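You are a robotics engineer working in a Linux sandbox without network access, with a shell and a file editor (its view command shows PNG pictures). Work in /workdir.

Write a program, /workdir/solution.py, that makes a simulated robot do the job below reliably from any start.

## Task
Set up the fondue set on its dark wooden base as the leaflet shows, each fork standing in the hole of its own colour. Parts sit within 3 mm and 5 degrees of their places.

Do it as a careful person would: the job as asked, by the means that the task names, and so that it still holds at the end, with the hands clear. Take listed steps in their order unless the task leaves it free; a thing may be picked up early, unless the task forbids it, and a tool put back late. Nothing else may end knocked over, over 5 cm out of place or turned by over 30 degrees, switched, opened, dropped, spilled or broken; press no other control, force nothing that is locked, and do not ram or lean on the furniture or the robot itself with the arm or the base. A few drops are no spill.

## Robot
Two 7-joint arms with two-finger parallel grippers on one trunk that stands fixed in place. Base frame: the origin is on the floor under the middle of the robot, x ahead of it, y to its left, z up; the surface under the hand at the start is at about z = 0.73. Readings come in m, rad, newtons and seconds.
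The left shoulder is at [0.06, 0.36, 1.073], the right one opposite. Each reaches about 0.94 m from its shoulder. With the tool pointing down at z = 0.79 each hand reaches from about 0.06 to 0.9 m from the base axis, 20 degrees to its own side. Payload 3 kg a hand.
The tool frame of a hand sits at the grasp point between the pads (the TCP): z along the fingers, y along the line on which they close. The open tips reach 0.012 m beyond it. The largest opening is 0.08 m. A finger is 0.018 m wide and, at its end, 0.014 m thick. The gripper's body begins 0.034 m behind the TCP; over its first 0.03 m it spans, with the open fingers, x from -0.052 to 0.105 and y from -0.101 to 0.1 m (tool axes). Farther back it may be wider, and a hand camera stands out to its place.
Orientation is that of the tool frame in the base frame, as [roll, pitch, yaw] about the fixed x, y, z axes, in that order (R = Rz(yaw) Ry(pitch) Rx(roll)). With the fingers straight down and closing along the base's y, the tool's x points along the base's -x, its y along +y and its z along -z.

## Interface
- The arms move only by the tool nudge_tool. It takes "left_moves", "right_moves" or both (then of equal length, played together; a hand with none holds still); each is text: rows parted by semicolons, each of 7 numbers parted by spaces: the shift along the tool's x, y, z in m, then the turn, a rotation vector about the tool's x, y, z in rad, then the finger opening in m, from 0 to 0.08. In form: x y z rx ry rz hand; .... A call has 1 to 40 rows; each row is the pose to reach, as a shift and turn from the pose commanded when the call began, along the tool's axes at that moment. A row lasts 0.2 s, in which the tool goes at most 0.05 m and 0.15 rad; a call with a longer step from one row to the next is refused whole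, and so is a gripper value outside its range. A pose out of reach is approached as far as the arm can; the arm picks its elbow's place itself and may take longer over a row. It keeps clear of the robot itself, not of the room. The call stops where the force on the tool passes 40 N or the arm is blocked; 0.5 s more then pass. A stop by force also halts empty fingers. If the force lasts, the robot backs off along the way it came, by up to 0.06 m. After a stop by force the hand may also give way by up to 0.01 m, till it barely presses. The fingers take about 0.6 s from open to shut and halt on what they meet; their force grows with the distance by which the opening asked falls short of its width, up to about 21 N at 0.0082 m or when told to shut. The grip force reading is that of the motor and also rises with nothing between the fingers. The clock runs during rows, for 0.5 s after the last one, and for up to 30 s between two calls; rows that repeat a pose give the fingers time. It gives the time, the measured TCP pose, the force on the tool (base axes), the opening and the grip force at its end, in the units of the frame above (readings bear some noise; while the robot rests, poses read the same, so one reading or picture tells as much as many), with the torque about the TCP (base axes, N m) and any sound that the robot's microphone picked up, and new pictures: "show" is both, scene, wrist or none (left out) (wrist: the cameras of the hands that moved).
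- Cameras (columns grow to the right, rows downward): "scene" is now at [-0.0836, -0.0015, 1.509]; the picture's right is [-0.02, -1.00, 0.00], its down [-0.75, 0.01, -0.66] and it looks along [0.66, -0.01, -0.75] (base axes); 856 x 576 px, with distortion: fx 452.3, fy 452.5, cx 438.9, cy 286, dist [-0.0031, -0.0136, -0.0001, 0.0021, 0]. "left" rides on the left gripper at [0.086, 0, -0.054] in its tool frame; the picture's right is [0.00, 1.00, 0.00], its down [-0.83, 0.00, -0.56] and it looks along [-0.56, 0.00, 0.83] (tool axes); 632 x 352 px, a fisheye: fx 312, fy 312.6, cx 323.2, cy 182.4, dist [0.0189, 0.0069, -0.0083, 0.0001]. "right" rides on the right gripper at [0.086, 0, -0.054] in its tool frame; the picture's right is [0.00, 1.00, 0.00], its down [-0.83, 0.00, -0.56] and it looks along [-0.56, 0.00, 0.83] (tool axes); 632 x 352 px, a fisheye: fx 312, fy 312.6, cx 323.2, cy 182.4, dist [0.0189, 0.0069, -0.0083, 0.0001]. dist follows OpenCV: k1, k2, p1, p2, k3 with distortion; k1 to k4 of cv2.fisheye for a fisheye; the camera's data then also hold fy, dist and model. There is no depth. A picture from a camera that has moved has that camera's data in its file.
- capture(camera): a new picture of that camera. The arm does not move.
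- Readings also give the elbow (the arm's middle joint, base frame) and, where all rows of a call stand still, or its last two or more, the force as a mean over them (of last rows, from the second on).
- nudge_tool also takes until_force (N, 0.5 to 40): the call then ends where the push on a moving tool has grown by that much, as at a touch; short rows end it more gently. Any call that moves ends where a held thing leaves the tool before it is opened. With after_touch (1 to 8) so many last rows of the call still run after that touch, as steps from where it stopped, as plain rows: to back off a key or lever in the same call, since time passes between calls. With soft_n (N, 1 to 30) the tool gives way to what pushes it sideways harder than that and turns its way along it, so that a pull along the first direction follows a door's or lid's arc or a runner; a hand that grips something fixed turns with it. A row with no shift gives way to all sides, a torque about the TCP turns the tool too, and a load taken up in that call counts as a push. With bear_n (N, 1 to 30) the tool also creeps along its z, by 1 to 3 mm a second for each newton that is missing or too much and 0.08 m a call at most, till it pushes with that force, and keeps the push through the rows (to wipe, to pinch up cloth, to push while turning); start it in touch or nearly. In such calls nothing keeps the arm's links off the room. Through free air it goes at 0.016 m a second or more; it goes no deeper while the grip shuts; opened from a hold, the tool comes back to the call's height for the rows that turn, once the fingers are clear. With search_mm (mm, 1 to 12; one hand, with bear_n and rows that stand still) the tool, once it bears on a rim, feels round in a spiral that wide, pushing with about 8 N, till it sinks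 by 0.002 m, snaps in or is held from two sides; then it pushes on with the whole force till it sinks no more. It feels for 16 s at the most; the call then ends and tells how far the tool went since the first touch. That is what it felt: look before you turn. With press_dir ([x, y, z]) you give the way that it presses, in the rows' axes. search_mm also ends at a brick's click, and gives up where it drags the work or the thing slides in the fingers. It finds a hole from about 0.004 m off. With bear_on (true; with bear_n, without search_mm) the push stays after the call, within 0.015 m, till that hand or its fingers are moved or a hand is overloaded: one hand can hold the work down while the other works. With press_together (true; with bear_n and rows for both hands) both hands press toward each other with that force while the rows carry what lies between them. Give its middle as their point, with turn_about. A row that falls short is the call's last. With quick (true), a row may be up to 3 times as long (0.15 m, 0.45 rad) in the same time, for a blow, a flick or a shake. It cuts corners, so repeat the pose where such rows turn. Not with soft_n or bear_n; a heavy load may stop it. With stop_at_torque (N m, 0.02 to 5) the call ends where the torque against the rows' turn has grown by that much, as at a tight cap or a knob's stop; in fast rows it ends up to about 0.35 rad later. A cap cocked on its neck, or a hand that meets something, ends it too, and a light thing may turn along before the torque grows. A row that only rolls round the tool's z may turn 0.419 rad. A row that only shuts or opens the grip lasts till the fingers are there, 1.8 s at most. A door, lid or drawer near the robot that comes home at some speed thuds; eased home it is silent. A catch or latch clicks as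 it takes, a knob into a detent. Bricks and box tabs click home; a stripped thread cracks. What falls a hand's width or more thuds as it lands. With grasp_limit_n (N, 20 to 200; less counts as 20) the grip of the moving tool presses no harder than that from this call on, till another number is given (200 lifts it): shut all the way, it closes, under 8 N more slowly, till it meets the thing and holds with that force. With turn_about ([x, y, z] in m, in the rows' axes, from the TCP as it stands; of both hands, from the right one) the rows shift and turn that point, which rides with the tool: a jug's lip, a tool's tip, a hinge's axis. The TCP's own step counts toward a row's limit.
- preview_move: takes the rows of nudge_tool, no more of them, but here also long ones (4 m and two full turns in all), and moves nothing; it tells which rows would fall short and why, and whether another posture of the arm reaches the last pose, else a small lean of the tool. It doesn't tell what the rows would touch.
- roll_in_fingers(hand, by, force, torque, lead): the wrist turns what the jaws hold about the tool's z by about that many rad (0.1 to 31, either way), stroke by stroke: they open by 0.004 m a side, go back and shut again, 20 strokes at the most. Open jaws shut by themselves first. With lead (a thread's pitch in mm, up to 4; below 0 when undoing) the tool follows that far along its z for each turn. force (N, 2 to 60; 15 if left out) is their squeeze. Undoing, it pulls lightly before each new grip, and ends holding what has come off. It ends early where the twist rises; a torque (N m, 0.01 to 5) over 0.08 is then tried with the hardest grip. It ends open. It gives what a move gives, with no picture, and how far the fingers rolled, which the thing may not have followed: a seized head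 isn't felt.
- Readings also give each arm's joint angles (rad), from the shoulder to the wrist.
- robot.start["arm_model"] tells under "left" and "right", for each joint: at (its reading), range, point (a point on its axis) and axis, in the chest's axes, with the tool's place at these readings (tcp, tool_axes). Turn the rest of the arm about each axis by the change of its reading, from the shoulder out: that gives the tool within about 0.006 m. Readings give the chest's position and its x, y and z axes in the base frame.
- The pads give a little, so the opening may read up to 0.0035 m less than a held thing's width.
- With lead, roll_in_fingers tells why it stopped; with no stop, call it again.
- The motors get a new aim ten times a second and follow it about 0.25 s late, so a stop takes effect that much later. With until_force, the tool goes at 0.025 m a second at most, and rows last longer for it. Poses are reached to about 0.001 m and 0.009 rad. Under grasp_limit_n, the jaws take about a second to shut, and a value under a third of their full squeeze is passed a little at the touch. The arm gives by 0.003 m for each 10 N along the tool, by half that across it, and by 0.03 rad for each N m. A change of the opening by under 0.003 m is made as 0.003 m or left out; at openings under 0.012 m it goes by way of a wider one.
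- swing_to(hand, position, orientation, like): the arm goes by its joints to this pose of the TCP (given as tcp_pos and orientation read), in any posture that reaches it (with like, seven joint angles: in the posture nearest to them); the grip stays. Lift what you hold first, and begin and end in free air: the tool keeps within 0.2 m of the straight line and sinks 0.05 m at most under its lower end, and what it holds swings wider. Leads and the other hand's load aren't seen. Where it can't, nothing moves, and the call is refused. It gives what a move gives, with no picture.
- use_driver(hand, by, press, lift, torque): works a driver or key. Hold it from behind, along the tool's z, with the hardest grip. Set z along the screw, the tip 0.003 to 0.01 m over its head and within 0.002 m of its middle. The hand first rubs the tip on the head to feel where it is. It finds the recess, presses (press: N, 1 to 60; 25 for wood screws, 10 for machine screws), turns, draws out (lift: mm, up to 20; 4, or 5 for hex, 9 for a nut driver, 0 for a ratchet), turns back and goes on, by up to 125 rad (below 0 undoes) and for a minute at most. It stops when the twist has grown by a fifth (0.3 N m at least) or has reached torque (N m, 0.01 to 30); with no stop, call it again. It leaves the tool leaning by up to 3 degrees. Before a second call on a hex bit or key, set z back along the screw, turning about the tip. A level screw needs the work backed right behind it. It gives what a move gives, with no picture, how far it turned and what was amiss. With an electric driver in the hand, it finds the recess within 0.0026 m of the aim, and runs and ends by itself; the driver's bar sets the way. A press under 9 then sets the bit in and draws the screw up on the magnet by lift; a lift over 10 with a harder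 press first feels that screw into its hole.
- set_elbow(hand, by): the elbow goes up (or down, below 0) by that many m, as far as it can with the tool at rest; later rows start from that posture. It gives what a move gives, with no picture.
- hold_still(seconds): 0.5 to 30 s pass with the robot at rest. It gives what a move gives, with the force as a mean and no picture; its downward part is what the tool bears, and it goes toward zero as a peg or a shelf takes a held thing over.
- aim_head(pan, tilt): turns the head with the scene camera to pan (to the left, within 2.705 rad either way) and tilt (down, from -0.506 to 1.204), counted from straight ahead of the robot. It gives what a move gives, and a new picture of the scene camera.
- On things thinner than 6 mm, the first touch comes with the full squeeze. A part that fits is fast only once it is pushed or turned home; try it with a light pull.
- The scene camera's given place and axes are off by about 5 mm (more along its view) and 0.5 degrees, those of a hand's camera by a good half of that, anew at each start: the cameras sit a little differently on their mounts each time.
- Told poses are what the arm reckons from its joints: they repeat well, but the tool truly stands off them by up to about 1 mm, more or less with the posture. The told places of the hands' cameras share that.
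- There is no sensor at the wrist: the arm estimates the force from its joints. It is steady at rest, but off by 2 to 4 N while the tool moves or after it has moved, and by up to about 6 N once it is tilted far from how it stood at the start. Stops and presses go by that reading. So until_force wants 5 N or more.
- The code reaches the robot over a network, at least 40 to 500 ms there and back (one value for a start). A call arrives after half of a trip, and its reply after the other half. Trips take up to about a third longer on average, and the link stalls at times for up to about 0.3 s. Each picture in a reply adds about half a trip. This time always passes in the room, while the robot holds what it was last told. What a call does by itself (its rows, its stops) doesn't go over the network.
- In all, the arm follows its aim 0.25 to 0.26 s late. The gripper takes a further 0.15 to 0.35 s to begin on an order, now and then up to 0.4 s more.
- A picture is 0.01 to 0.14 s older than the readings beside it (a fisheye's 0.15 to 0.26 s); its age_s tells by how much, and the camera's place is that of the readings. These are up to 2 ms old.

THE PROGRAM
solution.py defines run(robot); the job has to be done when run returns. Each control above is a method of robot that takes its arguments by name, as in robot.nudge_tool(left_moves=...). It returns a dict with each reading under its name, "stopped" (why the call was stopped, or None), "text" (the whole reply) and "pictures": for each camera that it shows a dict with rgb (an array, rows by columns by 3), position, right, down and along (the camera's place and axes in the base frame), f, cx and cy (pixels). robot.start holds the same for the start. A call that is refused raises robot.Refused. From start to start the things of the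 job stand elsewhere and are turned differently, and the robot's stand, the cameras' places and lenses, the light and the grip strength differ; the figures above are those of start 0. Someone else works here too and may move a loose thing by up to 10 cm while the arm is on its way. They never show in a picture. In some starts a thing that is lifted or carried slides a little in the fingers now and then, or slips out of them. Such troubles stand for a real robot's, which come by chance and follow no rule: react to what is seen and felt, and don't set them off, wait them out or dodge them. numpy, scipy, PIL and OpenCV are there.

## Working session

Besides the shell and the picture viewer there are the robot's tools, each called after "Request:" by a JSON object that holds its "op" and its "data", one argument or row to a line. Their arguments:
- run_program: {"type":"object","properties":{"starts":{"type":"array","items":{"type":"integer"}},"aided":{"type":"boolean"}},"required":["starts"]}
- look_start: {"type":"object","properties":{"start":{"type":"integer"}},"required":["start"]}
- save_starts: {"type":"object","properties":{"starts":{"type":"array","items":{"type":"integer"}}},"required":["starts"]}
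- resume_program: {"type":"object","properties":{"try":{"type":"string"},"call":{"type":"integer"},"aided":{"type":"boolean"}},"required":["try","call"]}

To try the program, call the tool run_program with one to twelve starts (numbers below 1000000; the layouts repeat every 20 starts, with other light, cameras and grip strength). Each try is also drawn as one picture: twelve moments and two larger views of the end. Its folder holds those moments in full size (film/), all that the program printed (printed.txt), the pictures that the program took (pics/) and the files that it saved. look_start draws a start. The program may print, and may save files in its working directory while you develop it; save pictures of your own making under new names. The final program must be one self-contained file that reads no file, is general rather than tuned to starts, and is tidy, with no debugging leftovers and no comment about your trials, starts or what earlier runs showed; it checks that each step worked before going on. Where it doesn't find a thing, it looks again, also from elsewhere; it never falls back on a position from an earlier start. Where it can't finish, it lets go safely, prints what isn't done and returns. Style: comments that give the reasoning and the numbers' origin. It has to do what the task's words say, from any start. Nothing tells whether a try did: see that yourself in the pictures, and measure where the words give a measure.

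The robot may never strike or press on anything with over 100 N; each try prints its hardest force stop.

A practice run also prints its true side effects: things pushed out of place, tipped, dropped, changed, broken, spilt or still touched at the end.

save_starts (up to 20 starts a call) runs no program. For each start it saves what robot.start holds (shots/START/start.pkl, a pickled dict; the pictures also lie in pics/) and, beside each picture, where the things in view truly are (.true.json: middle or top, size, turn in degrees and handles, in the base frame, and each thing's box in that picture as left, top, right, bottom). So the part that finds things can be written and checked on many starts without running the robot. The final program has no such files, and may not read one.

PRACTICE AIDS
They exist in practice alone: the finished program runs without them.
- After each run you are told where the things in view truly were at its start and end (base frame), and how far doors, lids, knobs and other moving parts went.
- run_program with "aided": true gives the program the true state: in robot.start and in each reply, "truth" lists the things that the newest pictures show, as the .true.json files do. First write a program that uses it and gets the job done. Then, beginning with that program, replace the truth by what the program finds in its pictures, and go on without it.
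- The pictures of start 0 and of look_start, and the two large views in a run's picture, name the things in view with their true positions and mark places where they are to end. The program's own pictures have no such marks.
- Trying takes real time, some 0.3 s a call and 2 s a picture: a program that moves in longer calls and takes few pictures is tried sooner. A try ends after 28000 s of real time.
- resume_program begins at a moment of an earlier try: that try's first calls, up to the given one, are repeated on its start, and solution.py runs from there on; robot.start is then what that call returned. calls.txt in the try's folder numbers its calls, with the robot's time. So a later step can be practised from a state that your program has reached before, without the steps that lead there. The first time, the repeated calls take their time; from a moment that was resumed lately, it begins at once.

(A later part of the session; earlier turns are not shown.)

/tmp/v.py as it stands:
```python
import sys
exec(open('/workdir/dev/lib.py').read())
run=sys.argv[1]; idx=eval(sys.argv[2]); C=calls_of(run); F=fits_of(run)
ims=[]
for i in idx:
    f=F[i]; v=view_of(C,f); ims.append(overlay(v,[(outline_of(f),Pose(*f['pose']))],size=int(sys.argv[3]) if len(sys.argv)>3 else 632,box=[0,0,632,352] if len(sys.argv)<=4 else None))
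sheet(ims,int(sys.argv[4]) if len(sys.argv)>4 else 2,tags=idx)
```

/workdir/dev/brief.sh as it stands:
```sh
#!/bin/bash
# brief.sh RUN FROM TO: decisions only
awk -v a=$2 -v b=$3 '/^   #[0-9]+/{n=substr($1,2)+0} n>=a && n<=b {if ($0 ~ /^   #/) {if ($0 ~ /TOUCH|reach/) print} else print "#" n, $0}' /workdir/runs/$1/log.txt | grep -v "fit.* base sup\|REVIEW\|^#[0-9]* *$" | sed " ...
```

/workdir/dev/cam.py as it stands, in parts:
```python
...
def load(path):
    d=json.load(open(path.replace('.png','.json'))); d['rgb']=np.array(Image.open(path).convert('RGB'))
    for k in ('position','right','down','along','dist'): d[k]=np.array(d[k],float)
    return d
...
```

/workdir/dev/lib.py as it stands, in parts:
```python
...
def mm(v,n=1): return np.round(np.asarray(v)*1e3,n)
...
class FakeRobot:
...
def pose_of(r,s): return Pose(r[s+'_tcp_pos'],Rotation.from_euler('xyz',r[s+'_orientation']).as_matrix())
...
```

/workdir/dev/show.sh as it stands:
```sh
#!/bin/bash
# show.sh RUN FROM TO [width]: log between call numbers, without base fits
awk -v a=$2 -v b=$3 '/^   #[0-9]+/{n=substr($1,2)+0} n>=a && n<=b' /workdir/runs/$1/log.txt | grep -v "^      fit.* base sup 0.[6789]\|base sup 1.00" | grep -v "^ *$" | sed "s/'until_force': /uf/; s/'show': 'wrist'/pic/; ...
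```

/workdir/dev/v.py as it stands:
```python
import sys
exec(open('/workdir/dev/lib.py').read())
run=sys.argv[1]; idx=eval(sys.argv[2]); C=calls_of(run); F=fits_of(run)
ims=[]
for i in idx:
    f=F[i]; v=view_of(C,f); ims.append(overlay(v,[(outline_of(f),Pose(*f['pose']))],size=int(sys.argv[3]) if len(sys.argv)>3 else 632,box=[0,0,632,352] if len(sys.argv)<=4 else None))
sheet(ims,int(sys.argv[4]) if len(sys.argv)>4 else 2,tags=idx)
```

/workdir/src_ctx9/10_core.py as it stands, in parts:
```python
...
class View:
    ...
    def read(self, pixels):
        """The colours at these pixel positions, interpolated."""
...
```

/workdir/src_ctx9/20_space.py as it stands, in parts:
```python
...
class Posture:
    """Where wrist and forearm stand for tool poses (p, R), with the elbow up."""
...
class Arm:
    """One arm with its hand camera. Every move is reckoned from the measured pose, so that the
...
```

```bash
cd /workdir; dev/brief.sh 019_start115 583 760 128 | grep -v "INSERT\|kept tcp" | head -130
```

```text
#584 fit[378] sup 0.79 view 0.70 p [727.3 78.5 748.7] tilt 0.1 yaw -44.2 marks 0.66/32 |  [ 0.2 1.4 -0.3] tilt 0.0 yaw -15.0
#584 plan left score 1.00 lean 0 grip [ 0. 0. 175.] target [127. 0. 10.]
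#584 GRASP left score 1.00 lean 0 grip [ 0. 0. 175.] target [127. 0. 10.]
#587 fit[379] sup 0.76 view 1.00 p [728.8 74.1 799.9] tilt 1.6 yaw -44.2 held tcp [ 0.2 -0.3 188.9] marks 0.83/32 |  [ 1.7 -1.5 
#588 fit[380] sup 0.82 view 1.00 p [726.1 79.4 822.7] tilt 0.8 yaw -44.2 held tcp [ -0.5 -0.3 180.1] marks 0.80/32 |  [ 1.9 -0.6
 #591 t2779 L rows 32 {uf6} -> p [726.6 77.6 958.6] F [-0.8 -1.7 1.8] w 2.5 TOUCH e40/-4 
#592 fit[386] sup 0.80 view 1.00 p [726.3 79. 808.7] tilt 0.3 yaw -44.2 held tcp [ -0.3 -0.3 180.6] marks 0.84/32 |  [ 1.5 -1.4 
 #595 t2792 L rows 32 {uf6} -> p [727.7 77.1 958.5] F [-0.5 -1.4 0.7] w 2.5 TOUCH e40/-4 
#596 fit[392] sup 0.68 view 0.98 p [725.1 83.6 814.2] tilt 1.5 yaw -44.2 held tcp [ 1.6 0. 174.7] marks 0.80/30 |  [-0.2 1.1 1.1
#598 fit[396] sup 0.81 view 0.97 p [724.8 80. 788.1] tilt 2.1 yaw -44.2 held tcp [ -2. 0.1 174.6] marks 0.90/29 |  [0.2 1.5 1.1]
 #601 t2809 L rows 32 {uf6} -> p [726.1 78.6 958.7] F [ 0.1 -0.8 2.1] w 2.5 TOUCH e42/-5 
 #605 t2833 L rows 40 {uf6} -> p [726.4 79.6 957.2] F [-1.2 -2.5 -0.1] w 2.5 TOUCH e40/-3 
#607 fit[403] sup 0.20 view 0.70 p [726.4 79.5 748.5] tilt 0.3 yaw -44.1 marks 0.11/32 NOSHOW |  [-50.9 2.8 -0.5] tilt 0.0 yaw -
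#607 find False 10s
#607 fork: the does not go in
#608 fit[405] sup 0.86 view 0.73 p [776.3 77.7 748.5] tilt 0.3 yaw 90.0 marks 0.95/38 |  [-0.2 0.7 -0.5] tilt 0.0 yaw -90.0
#608 CARRY fork
#608 SEEK fork
#609 find True 12s
#609 fit[406] sup 0.78 view 1.00 p [717. 83.8 813.8] tilt 111.9 yaw -90.6 FOUND marks 0.91/32 |  [ 4. -3.3 -11.3] tilt 90.0 yaw 
#610 fit[407] sup 0.61 view 1.00 p [720.3 84.7 815.1] tilt 111.7 yaw -89.2 loose marks 0.90/32 |  [ 7.2 -3.9 -9.7] tilt 90.0 yaw
#610 fit[408] sup 0.61 view 1.00 p [720.2 84.8 815.3] tilt 111.7 yaw -89.6 loose marks 0.87/32 |  [ 7.1 -3.9 -9.6] tilt 90.0 yaw
#610 plan left score 1.00 lean 48 HANDOVER grip [-9. 7. 25.] target [143. 207. 296.]
#611 fit[409] sup 0.54 view 0.79 p [713.9 93.2 815.1] tilt 113.2 yaw -80.6 loose marks 1.00/12 NOSHOW |  [ 2.5 -6.1 -12.2] tilt 
#611 fit[410] sup 0.61 view 0.79 p [715. 92.2 813.2] tilt 111.3 yaw -83.7 loose marks 1.00/12 |  [ 2.1 -5.6 -11. ] tilt 90.0 yaw
#611 plan left score 1.00 lean 48 HANDOVER grip [-9. 7. 10.] target [143. 207. 296.]
#611 GRASP left score 1.00 lean 48 HANDOVER grip [-9. 7. 10.] target [143. 207. 296.]
#615 fit[411] sup 0.60 view 0.73 p [714.8 92.7 812.7] tilt 111.3 yaw -83.5 loose marks 1.00/6 |  [ 2. -5.5 -11.5] tilt 90.0 yaw 
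#615 fit[412] sup 0.60 view 0.73 p [714.7 92.7 812.8] tilt 111.3 yaw -83.5 loose marks 1.00/6 |  [ 2. -5.5 -11.5] tilt 90.0 yaw 
#615 find False 9s
#615 fork: the fingers closed on 0.0 mm, not on the fork
#616 fit[414] sup 0.97 view 0.72 p [775.8 78.5 748.4] tilt 0.2 yaw 90.1 marks 1.00/40 |  [-0.9 1.7 -0.6] tilt 0.0 yaw -90.0
#616 CARRY fork
#616 SEEK fork
#617 find True 13s
#617 fit[415] sup 0.65 view 1.00 p [710.8 89.4 815.2] tilt 112.9 yaw -85.6 FOUND marks 0.90/32 |  [ -1.3 -5.5 -11.6] tilt 90.0 y
#618 fit[416] sup 0.57 view 1.00 p [710.8 89.3 814.5] tilt 112.8 yaw -85.2 loose marks 0.89/32 |  [ -1.3 -6. -12.2] tilt 90.0 ya
#618 fit[417] sup 0.57 view 1.00 p [710.6 89.5 814.8] tilt 112.8 yaw -85.3 loose marks 0.89/32 |  [ -1.5 -5.8 -11.9] tilt 90.0 y
#618 plan left score 1.00 lean 47 HANDOVER grip [-9. 7. 10.] target [142. 205. 297.]
#619 fit[418] sup 0.53 view 0.75 p [715.1 91.4 812.6] tilt 111.5 yaw -83.4 loose marks 1.00/8 NOSHOW |  [ 2.3 -5.8 -11.9] tilt 9
#619 fit[419] sup 0.57 view 0.75 p [715.1 91.8 813.8] tilt 111.6 yaw -84.4 loose marks 1.00/8 |  [ 2.3 -5.1 -10.8] tilt 90.0 yaw
#619 plan left score 1.00 lean 48 HANDOVER grip [-9. 7. 10.] target [142. 205. 297.]
#619 GRASP left score 1.00 lean 48 HANDOVER grip [-9. 7. 10.] target [142. 205. 297.]
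#623 fit[420] sup 0.54 view 0.73 p [715.5 91.7 813.3] tilt 111.4 yaw -84.6 loose marks 1.00/6 NOSHOW |  [ 2.6 -4.9 -11.1] tilt 9
#623 fit[421] sup 0.53 view 0.73 p [715.4 91.8 813.4] tilt 111.5 yaw -84.5 loose marks 1.00/6 NOSHOW |  [ 2.6 -4.9 -11.1] tilt 9
#623 find False 10s
#623 fork: the fingers closed on 0.0 mm, not on the fork
#624 fit[423] sup 0.96 view 0.72 p [775.8 79.1 748.4] tilt 0.3 yaw 90.1 marks 1.00/40 |  [-0.6 2.3 -0.6] tilt 0.0 yaw -90.0
#624 CARRY fork
#624 SEEK fork
#625 find True 11s
#625 fit[424] sup 0.62 view 1.00 p [716.8 89.9 816.5] tilt 112.8 yaw -85.3 FOUND marks 0.88/32 |  [ 4.7 -5.4 -10.2] tilt 90.0 ya
#626 fit[425] sup 0.64 view 1.00 p [712.4 89.2 814.5] tilt 112.8 yaw -85.3 loose marks 0.86/32 |  [ 0.2 -6.1 -12.1] tilt 90.0 ya
#626 fit[426] sup 0.64 view 1.00 p [712.1 89.3 814.9] tilt 112.8 yaw -85.3 loose marks 0.80/32 |  [ -0. -5.9 -11.8] tilt 90.0 ya
#626 plan left score 1.00 lean 47 HANDOVER grip [-9. 7. 10.] target [142. 206. 296.]
#627 fit[427] sup 0.51 view 0.73 p [715. 91.7 813.7] tilt 111.6 yaw -84.1 loose marks 1.00/6 NOSHOW |  [ 2.2 -4.8 -11. ] tilt 90
#627 fit[428] sup 0.56 view 0.73 p [715. 91.6 813.4] tilt 111.6 yaw -84.5 loose marks 1.00/6 |  [ 2.3 -5. -11.4] tilt 90.0 yaw -
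#627 plan left score 1.00 lean 48 HANDOVER grip [-9. 7. 10.] target [142. 206. 296.]
#627 GRASP left score 1.00 lean 48 HANDOVER grip [-9. 7. 10.] target [142. 206. 296.]
#631 fit[429] sup 0.53 view 0.73 p [715.2 91.9 813.2] tilt 111.4 yaw -84.3 loose marks 1.00/6 NOSHOW |  [ 2.3 -4.9 -11.2] tilt 9
#631 fit[430] sup 0.54 view 0.73 p [715. 92.5 813. ] tilt 111.3 yaw -83.6 loose marks 1.00/6 NOSHOW |  [ 2.2 -5.3 -11.2] tilt 90
#631 find False 10s
#631 fork: the fingers closed on 0.0 mm, not on the fork
#633 fit[432] sup 0.99 view 0.72 p [776. 78.9 748.7] tilt 0.2 yaw 90.1 marks 1.00/40 |  [-0.8 2.1 -0.3] tilt 0.0 yaw -90.0
#633 CARRY fork
#633 SEEK fork
#634 find True 11s
#634 fit[433] sup 0.59 view 1.00 p [711.4 89.8 815.3] tilt 112.9 yaw -85.4 FOUND marks 0.93/32 |  [ -0.7 -5.4 -11.4] tilt 90.0 y
#635 fit[434] sup 0.60 view 1.00 p [710.9 89.7 814.9] tilt 112.8 yaw -85.4 loose marks 0.87/32 |  [ -1.2 -5.5 -11.7] tilt 90.0 y
#635 fit[435] sup 0.60 view 1.00 p [710.8 89.8 815.2] tilt 112.8 yaw -85.4 loose marks 0.87/32 |  [ -1.3 -5.3 -11.4] tilt 90.0 y
#635 plan left score 1.00 lean 47 HANDOVER grip [-9. 7. 10.] target [142. 206. 296.]
#636 fit[436] sup 0.58 view 0.75 p [715.2 91.7 813.4] tilt 111.4 yaw -83.5 loose marks 1.00/8 |  [ 2.4 -5.4 -11. ] tilt 90.0 yaw
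#636 fit[437] sup 0.57 view 0.75 p [715.2 91.9 813.6] tilt 111.5 yaw -84.1 loose marks 1.00/8 |  [ 2.4 -5.4 -11. ] tilt 90.0 yaw
#636 plan left score 1.00 lean 48 HANDOVER grip [-9. 7. 10.] target [142. 206. 296.]
#636 GRASP left score 1.00 lean 48 HANDOVER grip [-9. 7. 10.] target [142. 206. 296.]
#640 fit[438] sup 0.53 view 0.73 p [715.2 92.3 814. ] tilt 111.4 yaw -84.7 loose marks 1.00/6 NOSHOW |  [ 2.3 -4.3 -10.4] tilt 9
#640 fit[439] sup 0.51 view 0.73 p [715.2 92.3 814.1] tilt 111.5 yaw -84.6 loose marks 1.00/6 NOSHOW |  [ 2.3 -4.4 -10.4] tilt 9
#640 find False 9s
#640 fork: the fingers closed on 0.0 mm, not on the fork
#641 fit[441] sup 0.99 view 0.72 p [775.8 78.9 748.8] tilt 0.3 yaw 90.1 marks 1.00/40 |  [-0.8 2. -0.2] tilt 0.0 yaw -90.0
#641 CARRY fork
#641 SEEK fork
#642 find True 10s
#642 fit[442] sup 0.61 view 1.00 p [711.8 89.6 815.4] tilt 112.9 yaw -85.5 FOUND marks 0.83/32 |  [ -0.2 -5.4 -11.4] tilt 90.0 y
#643 fit[443] sup 0.57 view 1.00 p [711. 89.5 814.9] tilt 112.9 yaw -85.4 loose marks 0.85/32 |  [ -1.1 -5.6 -11.8] tilt 90.0 ya
#643 fit[444] sup 0.57 view 1.00 p [710.6 89.9 815.6] tilt 112.9 yaw -85.4 loose marks 0.85/32 |  [ -1.4 -5.2 -11.1] tilt 90.0 y
#643 plan left score 1.00 lean 47 HANDOVER grip [-9. 7. 10.] target [142. 206. 296.]
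#644 fit[445] sup 0.55 view 0.74 p [715.2 91.5 813.7] tilt 111.5 yaw -84.0 loose marks 1.00/7 |  [ 2.4 -5. -10.9] tilt 90.0 yaw 
#644 fit[446] sup 0.55 view 0.74 p [715.1 91.5 813.8] tilt 111.6 yaw -84.6 loose marks 1.00/7 NOSHOW |  [ 2.4 -5. -10.9] tilt 90
#644 find False 9s
#644 SEEK fork
#645 find True 10s
#645 fit[447] sup 0.66 view 1.00 p [712.3 88.1 811.8] tilt 110.6 yaw -86.6 FOUND marks 0.81/32 |  [ -1.3 -5.3 -11.3] tilt 90.0 y
#646 fit[448] sup 0.68 view 1.00 p [712.2 88.2 812. ] tilt 110.6 yaw -86.7 loose marks 0.82/32 |  [ -1.5 -5.1 -11.1] tilt 90.0 y
#646 fit[449] sup 0.68 view 1.00 p [712.3 88.2 811.9] tilt 110.6 yaw -86.6 loose marks 0.82/32 |  [ -1.4 -5.2 -11.2] tilt 90.0 y
#646 plan left score 1.00 lean 48 HANDOVER grip [-9. 7. 10.] target [142. 206. 296.]
#647 GRASP left score 1.00 lean 48 HANDOVER grip [-9. 7. 10.] target [142. 206. 296.]
#651 fit[450] sup 0.54 view 0.75 p [715.1 91.9 813.4] tilt 111.5 yaw -83.8 loose marks 1.00/8 NOSHOW |  [ 2.3 -4.9 -11.2] tilt 9
#651 fit[451] sup 0.54 view 0.75 p [715.2 92.1 813.8] tilt 111.6 yaw -84.4 loose marks 1.00/8 NOSHOW |  [ 2.4 -4.7 -10.9] tilt 9
#651 find False 9s
#651 fork: the fingers closed on 0.0 mm, not on the fork
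#652 fit[453] sup 1.00 view 0.72 p [775.8 79.3 748.6] tilt 0.3 yaw 90.1 marks 1.00/40 |  [-0.8 2.5 -0.4] tilt 0.0 yaw -90.0
#652 GAVE UP the did not get to its place
#652 CARRY fork
#652 plan left score 1.00 lean 0 grip [ 0. 0. 175.] target [127. 50. 10.]
#653 fit[454] sup 0.99 view 0.75 p [574.9 219.5 738.6] tilt 0.4 yaw 90.1 marks 1.00/44 |  [ 0.5 0.8 -0.4] tilt 0.0 yaw 90.0
#653 plan left score 1.00 lean 0 grip [ 0. 0. 175.] target [127. 50. 10.]
#653 GRASP left score 1.00 lean 0 grip [ 0. 0. 175.] target [127. 50. 10.]
#656 fit[455] sup 0.99 view 1.00 p [575.5 219.6 804. ] tilt 0.3 yaw 90.0 held tcp [ -0.1 -0.5 174.6] marks 1.00/52 |  [-0.1 0.7 
#659 PRACTICE DROP
#661 fit[456] sup 0.00 view 1.00 p [632.6 139.7 739.1] tilt 0.0 yaw 90.0 loose marks 0.00/12 NOSHOW |  [ 9.6 51.7 47.1] tilt 90.
#661 find False 2s
#661 fork: practice drop
#662 fit[458] sup 0.94 view 0.72 p [776. 79.2 748.6] tilt 0.1 yaw 90.1 marks 1.00/40 |  [-0.9 2.4 -0.4] tilt 0.0 yaw -89.0
#662 CARRY fork
#662 SEEK fork
#663 find True 11s
#663 fit[459] sup 0.97 view 1.00 p [664.2 196.6 746.6] tilt 73.9 yaw 40.9 FOUND marks 1.00/32 |  [-0.7 0.2 0.4] tilt 72.0 yaw 16
#664 fit[460] sup 0.99 view 1.00 p [664.8 196.8 742.2] tilt 71.3 yaw 41.2 loose marks 1.00/32 |  [-1.2 1.2 0.4] tilt 72.0 yaw 16
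#664 fit[461] sup 0.98 view 0.99 p [665.2 198.6 745.7] tilt 73.9 yaw 39.7 loose marks 1.00/32 |  [-1.3 0.8 -0.4] tilt 72.0 yaw 1
#664 plan left score 1.00 lean 7 HANDOVER grip [ 1. 10. 25.] target [142. 206. 296.]
#665 fit[462] sup 0.90 view 0.92 p [667.3 196.7 745.6] tilt 74.1 yaw 39.9 loose marks 1.00/23 |  [ 1.3 -0.7 -0.8] tilt 72.0 yaw 
#665 fit[463] sup 0.90 view 0.88 p [667.6 196. 744.1] tilt 74.5 yaw 40.0 loose marks 1.00/21 |  [ 1.7 -1.5 -2.9] tilt 72.0 yaw 1
#665 plan left score 1.00 lean 7 HANDOVER grip [ 6. 8. 25.] target [142. 206. 296.]
#665 GRASP left score 1.00 lean 7 HANDOVER grip [ 6. 8. 25.] target [142. 206. 296.]
#668 fit[464] sup 0.76 view 0.34 p [668.1 195.5 806.3] tilt 74.5 yaw 70.0 held tcp [ 5.2 7.1 23.7] marks 0.00/0 |  [ 2.5 -1.9 -4
#668 HAND_OVER 
#670 fit[466] sup 0.55 view 1.00 p [ 521.8 94.5 1038.3] tilt 75.7 yaw 37.0 loose marks 0.86/14 NOSHOW |  [ 0.6 -2.5 -3.7] tilt 7
#671 fit[467] sup 0.48 view 0.91 p [ 520.8 94.6 1039.1] tilt 76.4 yaw 37.1 loose marks 0.62/16 NOSHOW |  [-0.1 -2.7 -4.1] tilt 7
#671 GRASP right score 0.67 lean 43 grip [ 0. 0. 175.] target [127. 50. 10.]
```

```bash
cd /workdir; dev/show.sh 019_start115 584 607 215 | grep -v "base sup" | cut -c1-215 | head -50; python dev/v.py 019_start115 "[379,380,382,386,396,406]" 420 3
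```

```text
 #584 t2756 L rows 28 {pic} -> p [728.2 76.1 993.2] F [-0.6 -0.2 0.3] w 17.8 e36/-3 
 fit[378] fork sup 0.79 view 0.70 p [727.3 78.5 748.7] d [0.2 0.5 0. ] tilt 0.1 yaw -44.2 marks 0.66/32 | vs truth [ 0.2 1.4 -0.3] tilt 0.0 yaw -15.0
 plan fork left score 1.00 merit 1.24 lean 0 grip [ 0. 0. 175.] target [127. 0. 10.]
 GRASP fork left score 1.00 merit 1.24 lean 0 grip [ 0. 0. 175.] target [127. 0. 10.]
 #585 t2762 L rows 19 {uf8} -> p [727.4 78. 923.6] F [-1.6 -1.3 1.7] w 17.8 e40/-4 
 #586 t2763 L rows 3 {} -> p [727.4 78. 923.8] F [-1.2 -1.1 1.6] w 2.7 e40/-4 
 #587 t2766 L rows 11 {pic} -> p [726.6 78.1 988.3] F [-0.8 -1.4 2.1] w 2.5 e36/-3 
 fit[379] fork sup 0.76 view 1.00 p [728.8 74.1 799.9] d [ 2. -4.9 -13.8] tilt 1.6 yaw -44.2 held tcp [ 0.2 -0.3 188.9] best 0.78 [-0. -0. 0.] marks 0.83/32 | vs truth [ 1.7 -1.5 -14.2] tilt 1.0 yaw -44.0
INSERT fork
 #588 t2769 L rows 3 {pic} -> p [ 727.2 77.1 1002.4] F [-0.7 -0.8 0.4] w 2.5 e34/-2 
 fit[380] fork sup 0.82 view 1.00 p [726.1 79.4 822.7] d [-1.1 1.2 8.8] tilt 0.8 yaw -44.2 held tcp [ -0.5 -0.3 180.1] best 0.81 [-0. 0. -0.] marks 0.80/32 | vs truth [ 1.9 -0.6 -5.4] tilt 1.0 yaw -44.0
 #589 t2773 L rows 13 {uf8, pic} -> p [726.7 78.5 972.3] F [ 0. -1.8 1.5] w 2.5 e38/-4 
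 fit[382] fork sup 0.72 view 1.00 p [727.6 79.3 793.1] d [-0. -0. -0.] tilt 0.2 yaw -44.2 kept tcp [ -0.5 -0.3 180.1] best 0.74 [-1. 0.4 -8.9] marks 0.82/32 | vs truth [ 1.5 -0.9 -4.9] tilt 1.0 yaw -44.0
 #590 t2776 L rows 4 {uf8, pic} -> p [726.2 78.1 967.2] F [-0.8 -0.6 0.6] w 2.5 e39/-4 
 fit[384] fork sup 0.69 view 1.00 p [727.3 79. 787.6] d [ 0. -0. 0.] tilt 0.1 yaw -44.2 kept tcp [ -0.5 -0.3 180.1] best 0.76 [-0.1 -0.7 -9.6] marks 0.92/32 | vs truth [ 2.2 -1.3 -4.4] tilt 1.0 yaw -44.0
 #591 t2779 L rows 32 {uf6} -> p [726.6 77.6 958.6] F [-0.8 -1.7 1.8] w 2.5 TOUCH e40/-4 
 #592 t2782 L rows 8 {pic} -> p [726. 77.9 988.5] F [-0.8 -1.1 0.1] w 2.5 e38/-3 
 fit[386] fork sup 0.80 view 1.00 p [726.3 79. 808.7] d [-0.7 0.6 -5.5] tilt 0.3 yaw -44.2 held tcp [ -0.3 -0.3 180.6] best 0.79 [0. 0. 0.] marks 0.84/32 | vs truth [ 1.5 -1.4 -5.3] tilt 1.0 yaw -44.0
 #593 t2785 L rows 8 {uf8, pic} -> p [726.6 76.7 972.4] F [-1.4 -2. 0.8] w 2.5 e38/-3 
 fit[388] fork sup 0.75 view 1.00 p [726.9 78. 792.3] d [-0. -0. 0.] tilt 0.3 yaw -44.2 kept tcp [ -0.3 -0.3 180.6] best 0.79 [-4.2 4.9 6.9] marks 0.88/32 | vs truth [ 1.1 -1.4 -5.7] tilt 1.0 yaw -44.0
 #594 t2788 L rows 4 {uf8, pic} -> p [726.9 76.8 967.8] F [-2. -1.3 1.1] w 2.5 e39/-4 
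 fit[390] fork sup 0.74 view 1.00 p [727. 77.8 787.8] d [ 0. -0. 0.] tilt 0.3 yaw -44.2 kept tcp [ -0.3 -0.3 180.6] best 0.77 [-2.5 4. 5.5] marks 0.88/32 | vs truth [ 1.2 -1.6 -5.2] tilt 1.0 yaw -44.0
 #595 t2792 L rows 32 {uf6} -> p [727.7 77.1 958.5] F [-0.5 -1.4 0.7] w 2.5 TOUCH e40/-4 
 #596 t2794 L rows 8 {pic} -> p [727.4 77.5 988.1] F [-1.3 -1.6 1.1] w 2.5 e37/-4 
 fit[392] fork sup 0.68 view 0.98 p [725.1 83.6 814.2] d [-2.5 4.8 0. ] tilt 1.5 yaw -44.2 held tcp [ 1.6 0. 174.7] best 0.74 [ 4.7 -7.3 -21.2] marks 0.80/30 | vs truth [-0.2 1.1 1.1] tilt 1.0 yaw -44.0
 #597 t2798 L rows 10 {uf8, pic} -> p [727.4 76. 967.1] F [-1.1 -0.7 1.3] w 2.5 e40/-4 
 fit[394] fork sup 0.70 view 0.98 p [726.5 77.5 793.1] d [ 0. -0. 0.] tilt 0.2 yaw -44.2 kept tcp [ 1.6 0. 174.7] best 0.73 [-0.1 -0.2 0.3] marks 0.80/30 | vs truth [-0.7 1.5 1.1] tilt 1.0 yaw -44.0
 #598 t2800 L rows 4 {uf8, pic} -> p [728. 76.7 962.3] F [0.5 0.3 0.8] w 2.5 e40/-4 
 fit[396] fork sup 0.81 view 0.97 p [724.8 80. 788.1] d [-2.3 1.9 0.2] tilt 2.1 yaw -44.2 held tcp [ -2. 0.1 174.6] best 0.83 [-0.5 0.4 2.2] marks 0.90/29 | vs truth [0.2 1.5 1.1] tilt 1.0 yaw -44.0
 #599 t2803 L rows 6 {uf8, pic} -> p [726. 79.4 960.8] F [-0.8 -1.1 1.7] w 2.5 e41/-4 
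 fit[398] fork sup 0.71 view 0.97 p [727.3 79.8 786.7] d [0. 0. 0.] tilt 0.4 yaw -44.2 kept tcp [ -2. 0.1 174.6] best 0.77 [ 4.1 -6. -6.1] marks 0.86/29 | vs truth [0.3 1.2 0.7] tilt 2.0 yaw -44.0
 #600 t2806 L rows 5 {uf8, pic} -> p [726.1 78.4 962. ] F [-0.3 -1.1 0.2] w 2.5 e41/-4 
 fit[400] fork sup 0.67 view 0.97 p [727.3 78.6 787.9] d [0. 0. 0.] tilt 0.4 yaw -44.2 kept tcp [ -2. 0.1 174.6] best 0.75 [ 2.9 -2.5 -0.1] marks 0.87/29 | vs truth [0.4 1. 0.9] tilt 2.0 yaw -44.0
 #601 t2809 L rows 32 {uf6} -> p [726.1 78.6 958.7] F [ 0.1 -0.8 2.1] w 2.5 TOUCH e42/-5 
 #602 t2826 L rows 5 {'bear_n': 10, 'search_mm': 4} -> p [727. 79.4 957.3] F [-1.5 -1.1 12.3] w 2.5 e41/-5 clock: 2826.3 | left_tcp_pos: [0.727, 0.0794, 0.9573] | left_orientation: [3.14, 0.054, 2.374] | left_contac
 #603 t2827 L rows 1 {} -> p [726.6 79.5 957.3] F [-1.3 -1.7 7.6] w 2.5 e41/-4 
 #604 t2830 L rows 8 {pic} -> p [726.3 79.5 983.7] F [-2. -1.7 1.2] w 2.5 e38/-3 
 #605 t2833 L rows 40 {uf6} -> p [726.4 79.6 957.2] F [-1.2 -2.5 -0.1] w 2.5 TOUCH e40/-3 
 #606 t2835 L rows 3 {} -> p [726.4 79.7 957.1] F [-1. -2.4 -0.3] w 17.6 e40/-3 
 #607 t2837 L rows 9 {pic} -> p [ 726.6 80.3 1026.9] F [-1.5 -0.8 0.5] w 17.6 e35/-3 
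 fit[403] fork sup 0.20 view 0.70 p [726.4 79.5 748.5] d [-0.6 1.4 -0.1] tilt 0.3 yaw -44.1 marks 0.11/32 NOSHOW | vs truth [-50.9 2.8 -0.5] tilt 0.0 yaw -90.0
 find fork False 10s
fork: the fork does not go in
REVIEW 
```

View /tmp/a.png

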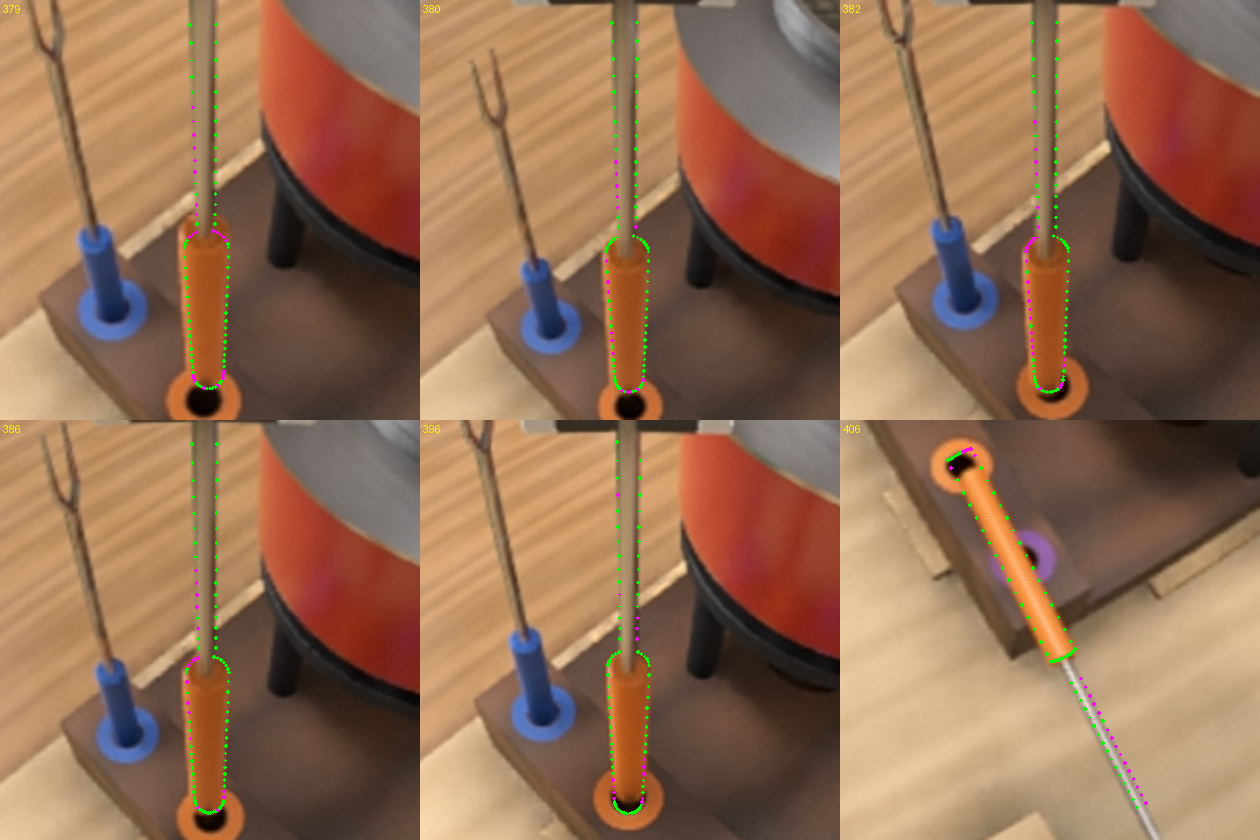

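```bash
cd /workdir; cat dev/t_held.py | head -40; cat > dev/joints.py <<'E'
import sys,pickle,glob,numpy as np
exec(open('/workdir/dev/lib.py').read())
for run in sys.argv[1:]:
    C=[]
    for n in sorted(glob.glob(f'/workdir/runs/{run}/calls_*.pkl')):
        f=open(n,'rb')
        while True:
            try: c=pickle.load(f); c[2]['pictures']={}; C.append(c)
            except EOFError: break
    if not C: continue
    A={s:Arm(FakeRobot(C[0][2]),s) for s in('left','right')}
    for s in A:
        Q=[];D=[];N=[]
        for i,c in enumerate(C):
            r=c[2]
            if s+'_elbow' in r:
                P=pose_of(r,s); D.append(np.linalg.norm(r[s+'_elbow']-Posture(A[s],P.p,P.R).elbow)); Q.append(r[s+'_joint angles']); N.append(i)
        Q=np.array(Q);D=np.array(D);N=np.array(N); odd=(np.abs(Q[:,0])>1.6)|(np.abs(Q[:,2])>1.6)
        print(run,s,'q1 %.2f..%.2f q3 %.2f..%.2f q5 %.2f..%.2f'%(Q[:,0].min(),Q[:,0].max(),Q[:,2].min(),Q[:,2].max(),Q[:,4].min(),Q[:,4].max()),'dev p50/p90/max',mm(np.percentile(D,[50,90,100]),0),'odd from',N[odd][:1],odd.sum())
E
python dev/joints.py 017_start19 018_start106 018_start110 018_start112 019_start115 019_start116
```

```text
exec(open('/workdir/dev/lib.py').read())
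res={}
for run in ('017_start19','018_start110','018_start106','018_start112'):
  C=calls_of(run); F=fits_of(run)
  for i,f in enumerate(F):
    if f['name']!='fork': continue
    name,k,r=C[f['call']]; side='left' if 'left_moves' in k else 'right'; w=r[side+'_gripper_width']
    if not .007<w<.009: continue
    v=view_of(C,f); pose=Pose(*f['pose']); tool=pose_of(r,side)
    if np.linalg.norm(pose(.175*Z)-tool.p)>.005: continue
    T=[t for t in r['truth'] if t['name']=='fondue fork']; t=min(T,key=lambda t:np.linalg.norm(pose(.097*Z)-t['centre']))
    g=pose
    if t['tilt']<.5: R=swing(pose.axis,Z)@pose.R; g=Pose(pose(.175*Z)-.175*Z,R)
    across=unit(np.cross(tool.R[:,1],g.axis)); frame=Pose(tool.p,np.column_stack([across,np.cross(g.axis,across),g.axis]))
    line_='%s %3d gap %3.0f '%(run[-3:],i,(g.p[2]-.784)*1e3)
    for mode in (0,.02,.05,.1):
        p=Fork(None if mode else Pose()); GATE=mode; p.gripped=Pose(); p.tint=f['tint']; G=Guess(g,IN_FINGERS,frame); fs=[refine([v],p.outline,G,np.array([x,0,0,0,a,0.])) for a in np.arange(-.06,.061,.02) for x in (-.002,0,.002)]; fit=max(fs,key=lambda f:f.merit); d=frame.R.T@(fit.pose(.097*Z)-t['centre']); wrong=max([q.merit for q in fs if np.linalg.norm(q.pose.p-fit.pose.p)>.003],default=0)
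        line_+='| %.2f %5.1f wr %.2f '%(fit.support,d[0]*1e3,wrong); res.setdefault(mode,[]).append([*d[:2]*1e3,fit.support,fit.merit-wrong])
    if max(abs(res[m][-1][0]) for m in res)>2 or res[.05][-1][2]<.55: print(line_,np.round(f['tint'],1))
for m in res: a=np.array(res[m]); print(m,len(a),np.std(a[:,:2],0).round(2),np.abs(a[:,:2]).max(0).round(1),'sup',np.percentile(a[:,2],[0,10,50]).round(2),'margin',np.percentile(a[:,3],[0,10,50]).round(2))
017_start19 left q1 -0.66..0.57 q3 -0.23..0.68 q5 -1.20..0.93 dev p50/p90/max [ 3. 41. 65.] odd from [] 0
017_start19 right q1 -1.35..0.87 q3 -0.33..1.03 q5 -0.72..0.74 dev p50/p90/max [ 37. 121. 132.] odd from [] 0
018_start106 left q1 -0.26..0.15 q3 -0.33..0.10 q5 -0.12..-0.01 dev p50/p90/max [39. 39. 40.] odd from [] 0
018_start106 right q1 -0.28..0.87 q3 -0.52..0.60 q5 -0.83..0.22 dev p50/p90/max [16. 34. 98.] odd from [] 0
018_start110 left q1 -0.17..0.49 q3 -0.42..0.18 q5 -0.17..0.02 dev p50/p90/max [52. 53. 53.] odd from [] 0
018_start110 right q1 -0.33..1.47 q3 -0.91..0.36 q5 -0.68..0.36 dev p50/p90/max [ 27.  80. 163.] odd from [] 0
018_start112 left q1 -0.30..0.70 q3 -0.60..0.28 q5 -0.36..0.06 dev p50/p90/max [44. 75. 79.] odd from [] 0
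018_start112 right q1 -0.36..0.99 q3 -0.62..0.37 q5 -0.63..0.48 dev p50/p90/max [28. 50. 83.] odd from [] 0
019_start115 left q1 -0.91..1.11 q3 -0.87..0.76 q5 -1.08..1.24 dev p50/p90/max [ 35.  88. 146.] odd from [] 0
019_start115 right q1 -2.86..2.86 q3 -2.48..2.85 q5 -1.31..1.83 dev p50/p90/max [ 57. 232. 362.] odd from [179] 362
019_start116 left q1 -0.33..2.86 q3 -2.47..0.25 q5 -0.93..1.43 dev p50/p90/max [ 36. 129. 231.] odd from [341] 39
019_start116 right q1 -1.23..0.67 q3 -0.43..0.93 q5 -0.60..1.39 dev p50/p90/max [ 20.  61. 125.] odd from [] 0
```

```bash
cd /workdir; dev/brief.sh 019_start116 250 360 135 | grep -v "INSERT\|kept tcp\|CARRY" | head -75
```

```text
#250 fit[211] sup 0.64 view 1.00 p [ 728. -176.7 787.8] tilt 0.6 yaw 129.1 held tcp [ -1.7 1.1 174.7] marks 0.72/32 |  [-0.1 0.1 0.8] t
 #252 t864 L rows 32 {uf6} -> p [ 725.1 -179.9 958.3] F [-1.7 2.9 2.7] w 7.2 TOUCH e26/-4 
#253 fit[215] sup 0.75 view 1.00 p [ 726.4 -174.7 814.5] tilt 1.0 yaw 129.1 held tcp [ -1.4 1. 174.2] marks 0.84/32 |  [-0.4 0.7 1.5] t
 #257 t876 L rows 32 {uf6} -> p [ 726.8 -179.3 958.7] F [-0.5 3.7 1.6] w 7.2 TOUCH e23/-4 
#261 fit[223] sup 0.60 view 1.00 p [ 727.3 -179.2 815. ] tilt 1.0 yaw 129.0 held tcp [ 0.2 1.5 173.5] marks 0.73/32 |  [-1.1 -1. 1. ] t
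#262 fit[225] sup 0.64 view 1.00 p [ 734.6 -174.2 792.4] tilt 1.9 yaw 128.5 held tcp [ -0.9 1.1 173.5] marks 0.74/32 |  [-0.3 0.6 0.4] 
#263 fit[227] sup 0.67 view 1.00 p [ 729.6 -177.7 788. ] tilt 0.3 yaw 128.6 held tcp [ 0.1 0.1 173.5] marks 0.78/32 |  [-0.6 -0.2 1. ] 
 #264 t906 L rows 32 {uf6} -> p [ 729.8 -178.9 957.7] F [-2.2 3.9 1.4] w 7.2 TOUCH e19/-2 
 #268 t918 L rows 31 {uf6} -> p [ 730.4 -178.4 957.8] F [-2.4 3. 0. ] w 7.2 TOUCH e18/-3 
#269 fit[235] sup 0.71 view 1.00 p [ 730.8 -175.7 814.1] tilt 1.1 yaw 128.6 held tcp [ 0.8 -0.5 174.1] marks 0.97/32 |  [-0.5 -0.5 0.1]
 #274 t933 L rows 32 {uf6} -> p [ 730.7 -176.5 957.8] F [-2.5 2.2 1.8] w 7.2 TOUCH e16/-2 
 #278 t956 L rows 40 {uf6} -> p [ 731.6 -176.8 957. ] F [-3.3 4.1 1.1] w 7.2 TOUCH e12/-2 
#280 fit[246] sup 0.49 view 0.68 p [ 727.2 -178.9 749.1] tilt 0.4 yaw 129.0 marks 0.38/8 NOSHOW |  [-50. -2.5 0.1] tilt 0.0 yaw -90.0
#280 find True 8s
#280 fit[247] sup 0.89 view 0.91 p [ 730.8 -178.9 803.5] tilt 109.4 yaw -89.2 FOUND marks 0.78/32 |  [ 1.3 -1.2 2.2] tilt 108.0 yaw 41.
#280 fork: the does not go in
#281 fit[249] sup 0.87 view 0.72 p [ 774.4 -174.8 749.3] tilt 0.3 yaw 90.1 marks 0.90/40 |  [-3. 1.9 0.3] tilt 0.0 yaw -90.0
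#281 fit[251] sup 0.84 view 0.69 p [ 824.5 -175.8 749.2] tilt 0.4 yaw 90.1 marks 0.76/35 |  [-3. 1.5 0.2] tilt 0.0 yaw 90.0
#281 plan right score 1.00 lean 15 HANDOVER grip [ 3. 10. 55.] target [-34. 256. 272.]
#283 fit[252] sup 0.89 view 0.76 p [ 732.7 -178.4 796.7] tilt 104.1 yaw -88.9 loose marks 0.90/20 |  [ 0.7 -1.4 4. ] tilt 108.0 yaw 41.
#283 fit[253] sup 0.89 view 0.76 p [ 732.5 -178.5 797. ] tilt 104.0 yaw -88.7 loose marks 0.90/20 |  [ 0.5 -1.5 4.5] tilt 108.0 yaw 41.
#283 plan right score 1.00 lean 22 HANDOVER grip [ 4. 9. 55.] target [-34. 256. 272.]
#283 GRASP right score 1.00 lean 22 HANDOVER grip [ 4. 9. 55.] target [-34. 256. 272.]
#286 fit[254] sup 0.75 view 0.63 p [ 734. -179.3 860. ] tilt 105.0 yaw -89.0 held tcp [ 4. 8.9 56.9] marks 0.92/26 |  [ 3.3 -0.6 0.9] t
#286 HAND_OVER 
#288 fit[256] sup 0.68 view 1.00 p [ 518.6 -85.6 1013.5] tilt 61.6 yaw -157.5 loose marks 0.52/18 |  [-0.7 -2.3 -1.4] tilt 62.0 yaw 108
#289 fit[257] sup 0.86 view 0.88 p [ 520.2 -84.5 1012.2] tilt 60.8 yaw -156.7 loose marks 0.82/10 NOSHOW |  [-0.3 -2.8 -1.5] tilt 62.0 
#289 GRASP left score 0.29 lean 17 grip [ 0. 0. 175.] target [-127. 50. 10.]
#294 fit[258] sup 0.81 view 0.49 p [ 522.3 -84.9 1079.8] tilt 61.9 yaw -96.4 held tcp [ 0.6 0.8 174.8] marks 0.88/24 |  [-0.7 -2.5 -0.5
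#297 fit[259] sup 0.85 view 0.50 p [ 726.7 -179.9 814.6] tilt 1.0 yaw 90.1 held tcp [ 0.6 0.6 174.8] marks 0.97/24 |  [ 0. -1.4 -2.4] t
#300 fit[265] sup 0.83 view 0.56 p [ 725.9 -178. 788.3] tilt 0.4 yaw 90.1 held tcp [ 2. 0.9 174.7] marks 1.00/24 |  [-0.4 -1.7 -2.7] ti
 #302 t1051 L rows 32 {uf6} -> p [ 727.3 -176. 955.6] F [-0.2 4.9 1.4] w 2.9 TOUCH e50/-15 
#303 fit[269] sup 0.84 view 0.65 p [ 727. -179.2 808.3] tilt 0.9 yaw 90.1 held tcp [ 0.9 0.7 178.2] marks 0.92/28 |  [-0.9 -2.7 -5.8] t
#304 fit[271] sup 0.80 view 0.71 p [ 727.5 -170.9 772.2] tilt 1.9 yaw 90.0 held tcp [ 0.5 0.1 199.3] marks 1.00/26 |  [ -1. 2. -26.9] t
 #307 t1068 L rows 32 {uf6} -> p [ 728. -178. 954.5] F [-2.6 3.9 1.5] w 2.9 TOUCH e44/-13 
#310 fit[278] sup 0.35 view 0.71 p [ 731.3 -180.6 749.7] tilt 1.0 yaw 90.0 marks 0.49/20 NOSHOW |  [-44.6 -4.9 0.6] tilt 0.0 yaw -90.0
#310 find True 9s
#310 fit[279] sup 0.94 view 1.00 p [ 727.1 -191.6 792.5] tilt 105.5 yaw -0.2 FOUND marks 0.98/32 |  [-1.2 -0. -0.5] tilt 104.0 yaw 90.0
#310 => off [-107.5 -0.4 -80.1] tilt 105.5 yaw -90.2 misfit 44.69
#310 plan right score 1.00 lean 31 HANDOVER grip [-1. 10. 55.] target [-43. 256. 295.]
#312 fit[280] sup 0.90 view 0.96 p [ 728.7 -192.7 791.4] tilt 105.9 yaw -0.0 loose marks 0.94/28 |  [ 0.6 -1. -2.2] tilt 104.0 yaw 90.0
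#312 fit[281] sup 0.62 view 0.89 p [ 733.1 -197.5 751. ] tilt 90.0 yaw -2.0 loose marks 0.92/22 |  [ 1.7 -9.5 -15.9] tilt 104.0 yaw 90.
#312 plan right score 1.00 lean 17 HANDOVER grip [-1. 10. 55.] target [-43. 256. 295.]
#313 fit[282] sup 0.59 view 1.00 p [ 733.2 -202.2 751.2] tilt 89.9 yaw -2.1 loose marks 0.85/32 |  [ 1.6 -14.1 -15.7] tilt 104.0 yaw 90
#313 fit[283] sup 0.57 view 1.00 p [ 733.3 -202.2 751.3] tilt 90.0 yaw -2.2 loose marks 0.82/32 |  [ 1.5 -14.2 -15.7] tilt 104.0 yaw 90
#313 plan right score 1.00 lean 17 HANDOVER grip [-1. 10. 55.] target [-43. 256. 295.]
#313 GRASP right score 1.00 lean 17 HANDOVER grip [-1. 10. 55.] target [-43. 256. 295.]
#317 fit[284] sup 0.55 view 1.00 p [ 733. -201.8 751.4] tilt 89.9 yaw -1.9 loose marks 0.73/32 |  [ 1.7 -13.8 -15.5] tilt 104.0 yaw 90.
#317 fit[285] sup 0.55 view 1.00 p [ 729.7 -201.6 751.2] tilt 89.7 yaw -0.5 loose marks 0.80/32 |  [ 0.9 -13.6 -15.4] tilt 104.0 yaw 90
#317 fork: the fingers closed on 0.0 mm, not on the fork
#318 fit[287] sup 0.93 view 0.72 p [ 779.5 -178.6 749.2] tilt 0.3 yaw 89.9 marks 0.94/38 |  [ 2. -1.2 0.2] tilt 0.0 yaw -90.0
#318 fit[289] sup 0.96 view 0.71 p [ 827.8 -178.1 748.7] tilt 0.1 yaw 89.8 marks 0.96/36 |  [ 1. -0.9 -0.3] tilt 0.0 yaw 90.0
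#318 plan right score 1.00 lean 15 HANDOVER grip [ 0. 10. 40.] target [-44. 259. 296.]
#319 fit[290] sup 0.58 view 0.98 p [ 729.7 -203.8 750.4] tilt 89.5 yaw -0.7 loose marks 0.83/30 |  [ 0.5 -15.7 -15.7] tilt 104.0 yaw 90
#319 fit[291] sup 0.59 view 0.98 p [ 729.7 -203.6 750.6] tilt 89.5 yaw -0.7 loose marks 0.83/30 |  [ 0.5 -15.6 -15.6] tilt 104.0 yaw 90
#319 plan right score 1.00 lean 15 HANDOVER grip [ 0. 10. 40.] target [-44. 259. 296.]
#319 GRASP right score 1.00 lean 15 HANDOVER grip [ 0. 10. 40.] target [-44. 259. 296.]
#323 fit[292] sup 0.60 view 0.96 p [ 730.4 -203.6 750.2] tilt 89.8 yaw -1.0 loose marks 0.87/30 |  [ 0.7 -15.6 -16.5] tilt 104.0 yaw 90
#323 fit[293] sup 0.61 view 0.96 p [ 730.4 -203.3 750.5] tilt 89.7 yaw -1.0 loose marks 0.87/30 |  [ 0.7 -15.2 -16.1] tilt 104.0 yaw 90
#323 fork: the fingers closed on 0.0 mm, not on the fork
#324 fit[295] sup 0.89 view 0.73 p [ 780. -177.8 748.6] tilt 0.3 yaw 89.8 marks 0.89/38 |  [ 2.6 -0.7 -0.4] tilt 0.0 yaw -90.0
#324 fit[297] sup 0.97 view 0.71 p [ 828. -177.9 748.5] tilt 0.4 yaw 89.7 marks 0.97/36 |  [ 1.6 -0.6 -0.5] tilt 0.0 yaw 90.0
#324 plan right score 1.00 lean 15 HANDOVER grip [ 0. 10. 40.] target [-44. 260. 297.]
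#325 fit[298] sup 0.59 view 1.00 p [ 729.7 -204. 750.1] tilt 89.7 yaw -0.8 loose marks 0.81/32 |  [ 0.4 -16. -16.4] tilt 104.0 yaw 90.0
#325 fit[299] sup 0.59 view 1.00 p [ 729.7 -204. 750.1] tilt 89.7 yaw -0.8 loose marks 0.81/32 |  [ 0.4 -16. -16.4] tilt 104.0 yaw 90.0
#325 plan right score 1.00 lean 15 HANDOVER grip [ 0. 10. 40.] target [-44. 260. 297.]
#325 GRASP right score 1.00 lean 15 HANDOVER grip [ 0. 10. 40.] target [-44. 260. 297.]
#329 fit[300] sup 0.57 view 0.96 p [ 730.5 -204.9 749.9] tilt 90.1 yaw -1.1 loose marks 0.93/28 |  [ 0.7 -16.8 -17.3] tilt 104.0 yaw 90
#329 fit[301] sup 0.59 view 0.93 p [ 730.8 -205.8 744.1] tilt 87.0 yaw -1.2 loose marks 0.98/26 |  [ 0.8 -17.6 -17.8] tilt 104.0 yaw 90
#329 fork: the fingers closed on 0.0 mm, not on the fork
#330 fit[303] sup 0.90 view 0.72 p [ 779.5 -177.9 748.4] tilt 0.1 yaw 89.8 marks 0.92/38 |  [ 2.5 -0.7 -0.6] tilt 0.0 yaw -90.0
#330 fit[305] sup 0.97 view 0.71 p [ 828.4 -177.7 748.3] tilt 0.1 yaw 89.8 marks 0.97/36 |  [ 1.6 -0.7 -0.7] tilt 0.0 yaw 90.0
#330 plan right score 1.00 lean 12 HANDOVER grip [ 0. 10. 40.] target [-44. 260. 297.]
#331 fit[306] sup 0.53 view 1.00 p [ 729.8 -205. 749.9] tilt 89.9 yaw -0.9 loose marks 0.74/32 NOSHOW |  [ 0.3 -17. -17. ] tilt 104.0 y
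#331 fit[307] sup 0.55 view 1.00 p [ 730. -206.9 743.8] tilt 87.2 yaw -1.0 loose marks 0.76/32 NOSHOW |  [ 0.2 -18.8 -18.5] tilt 104.0 
```

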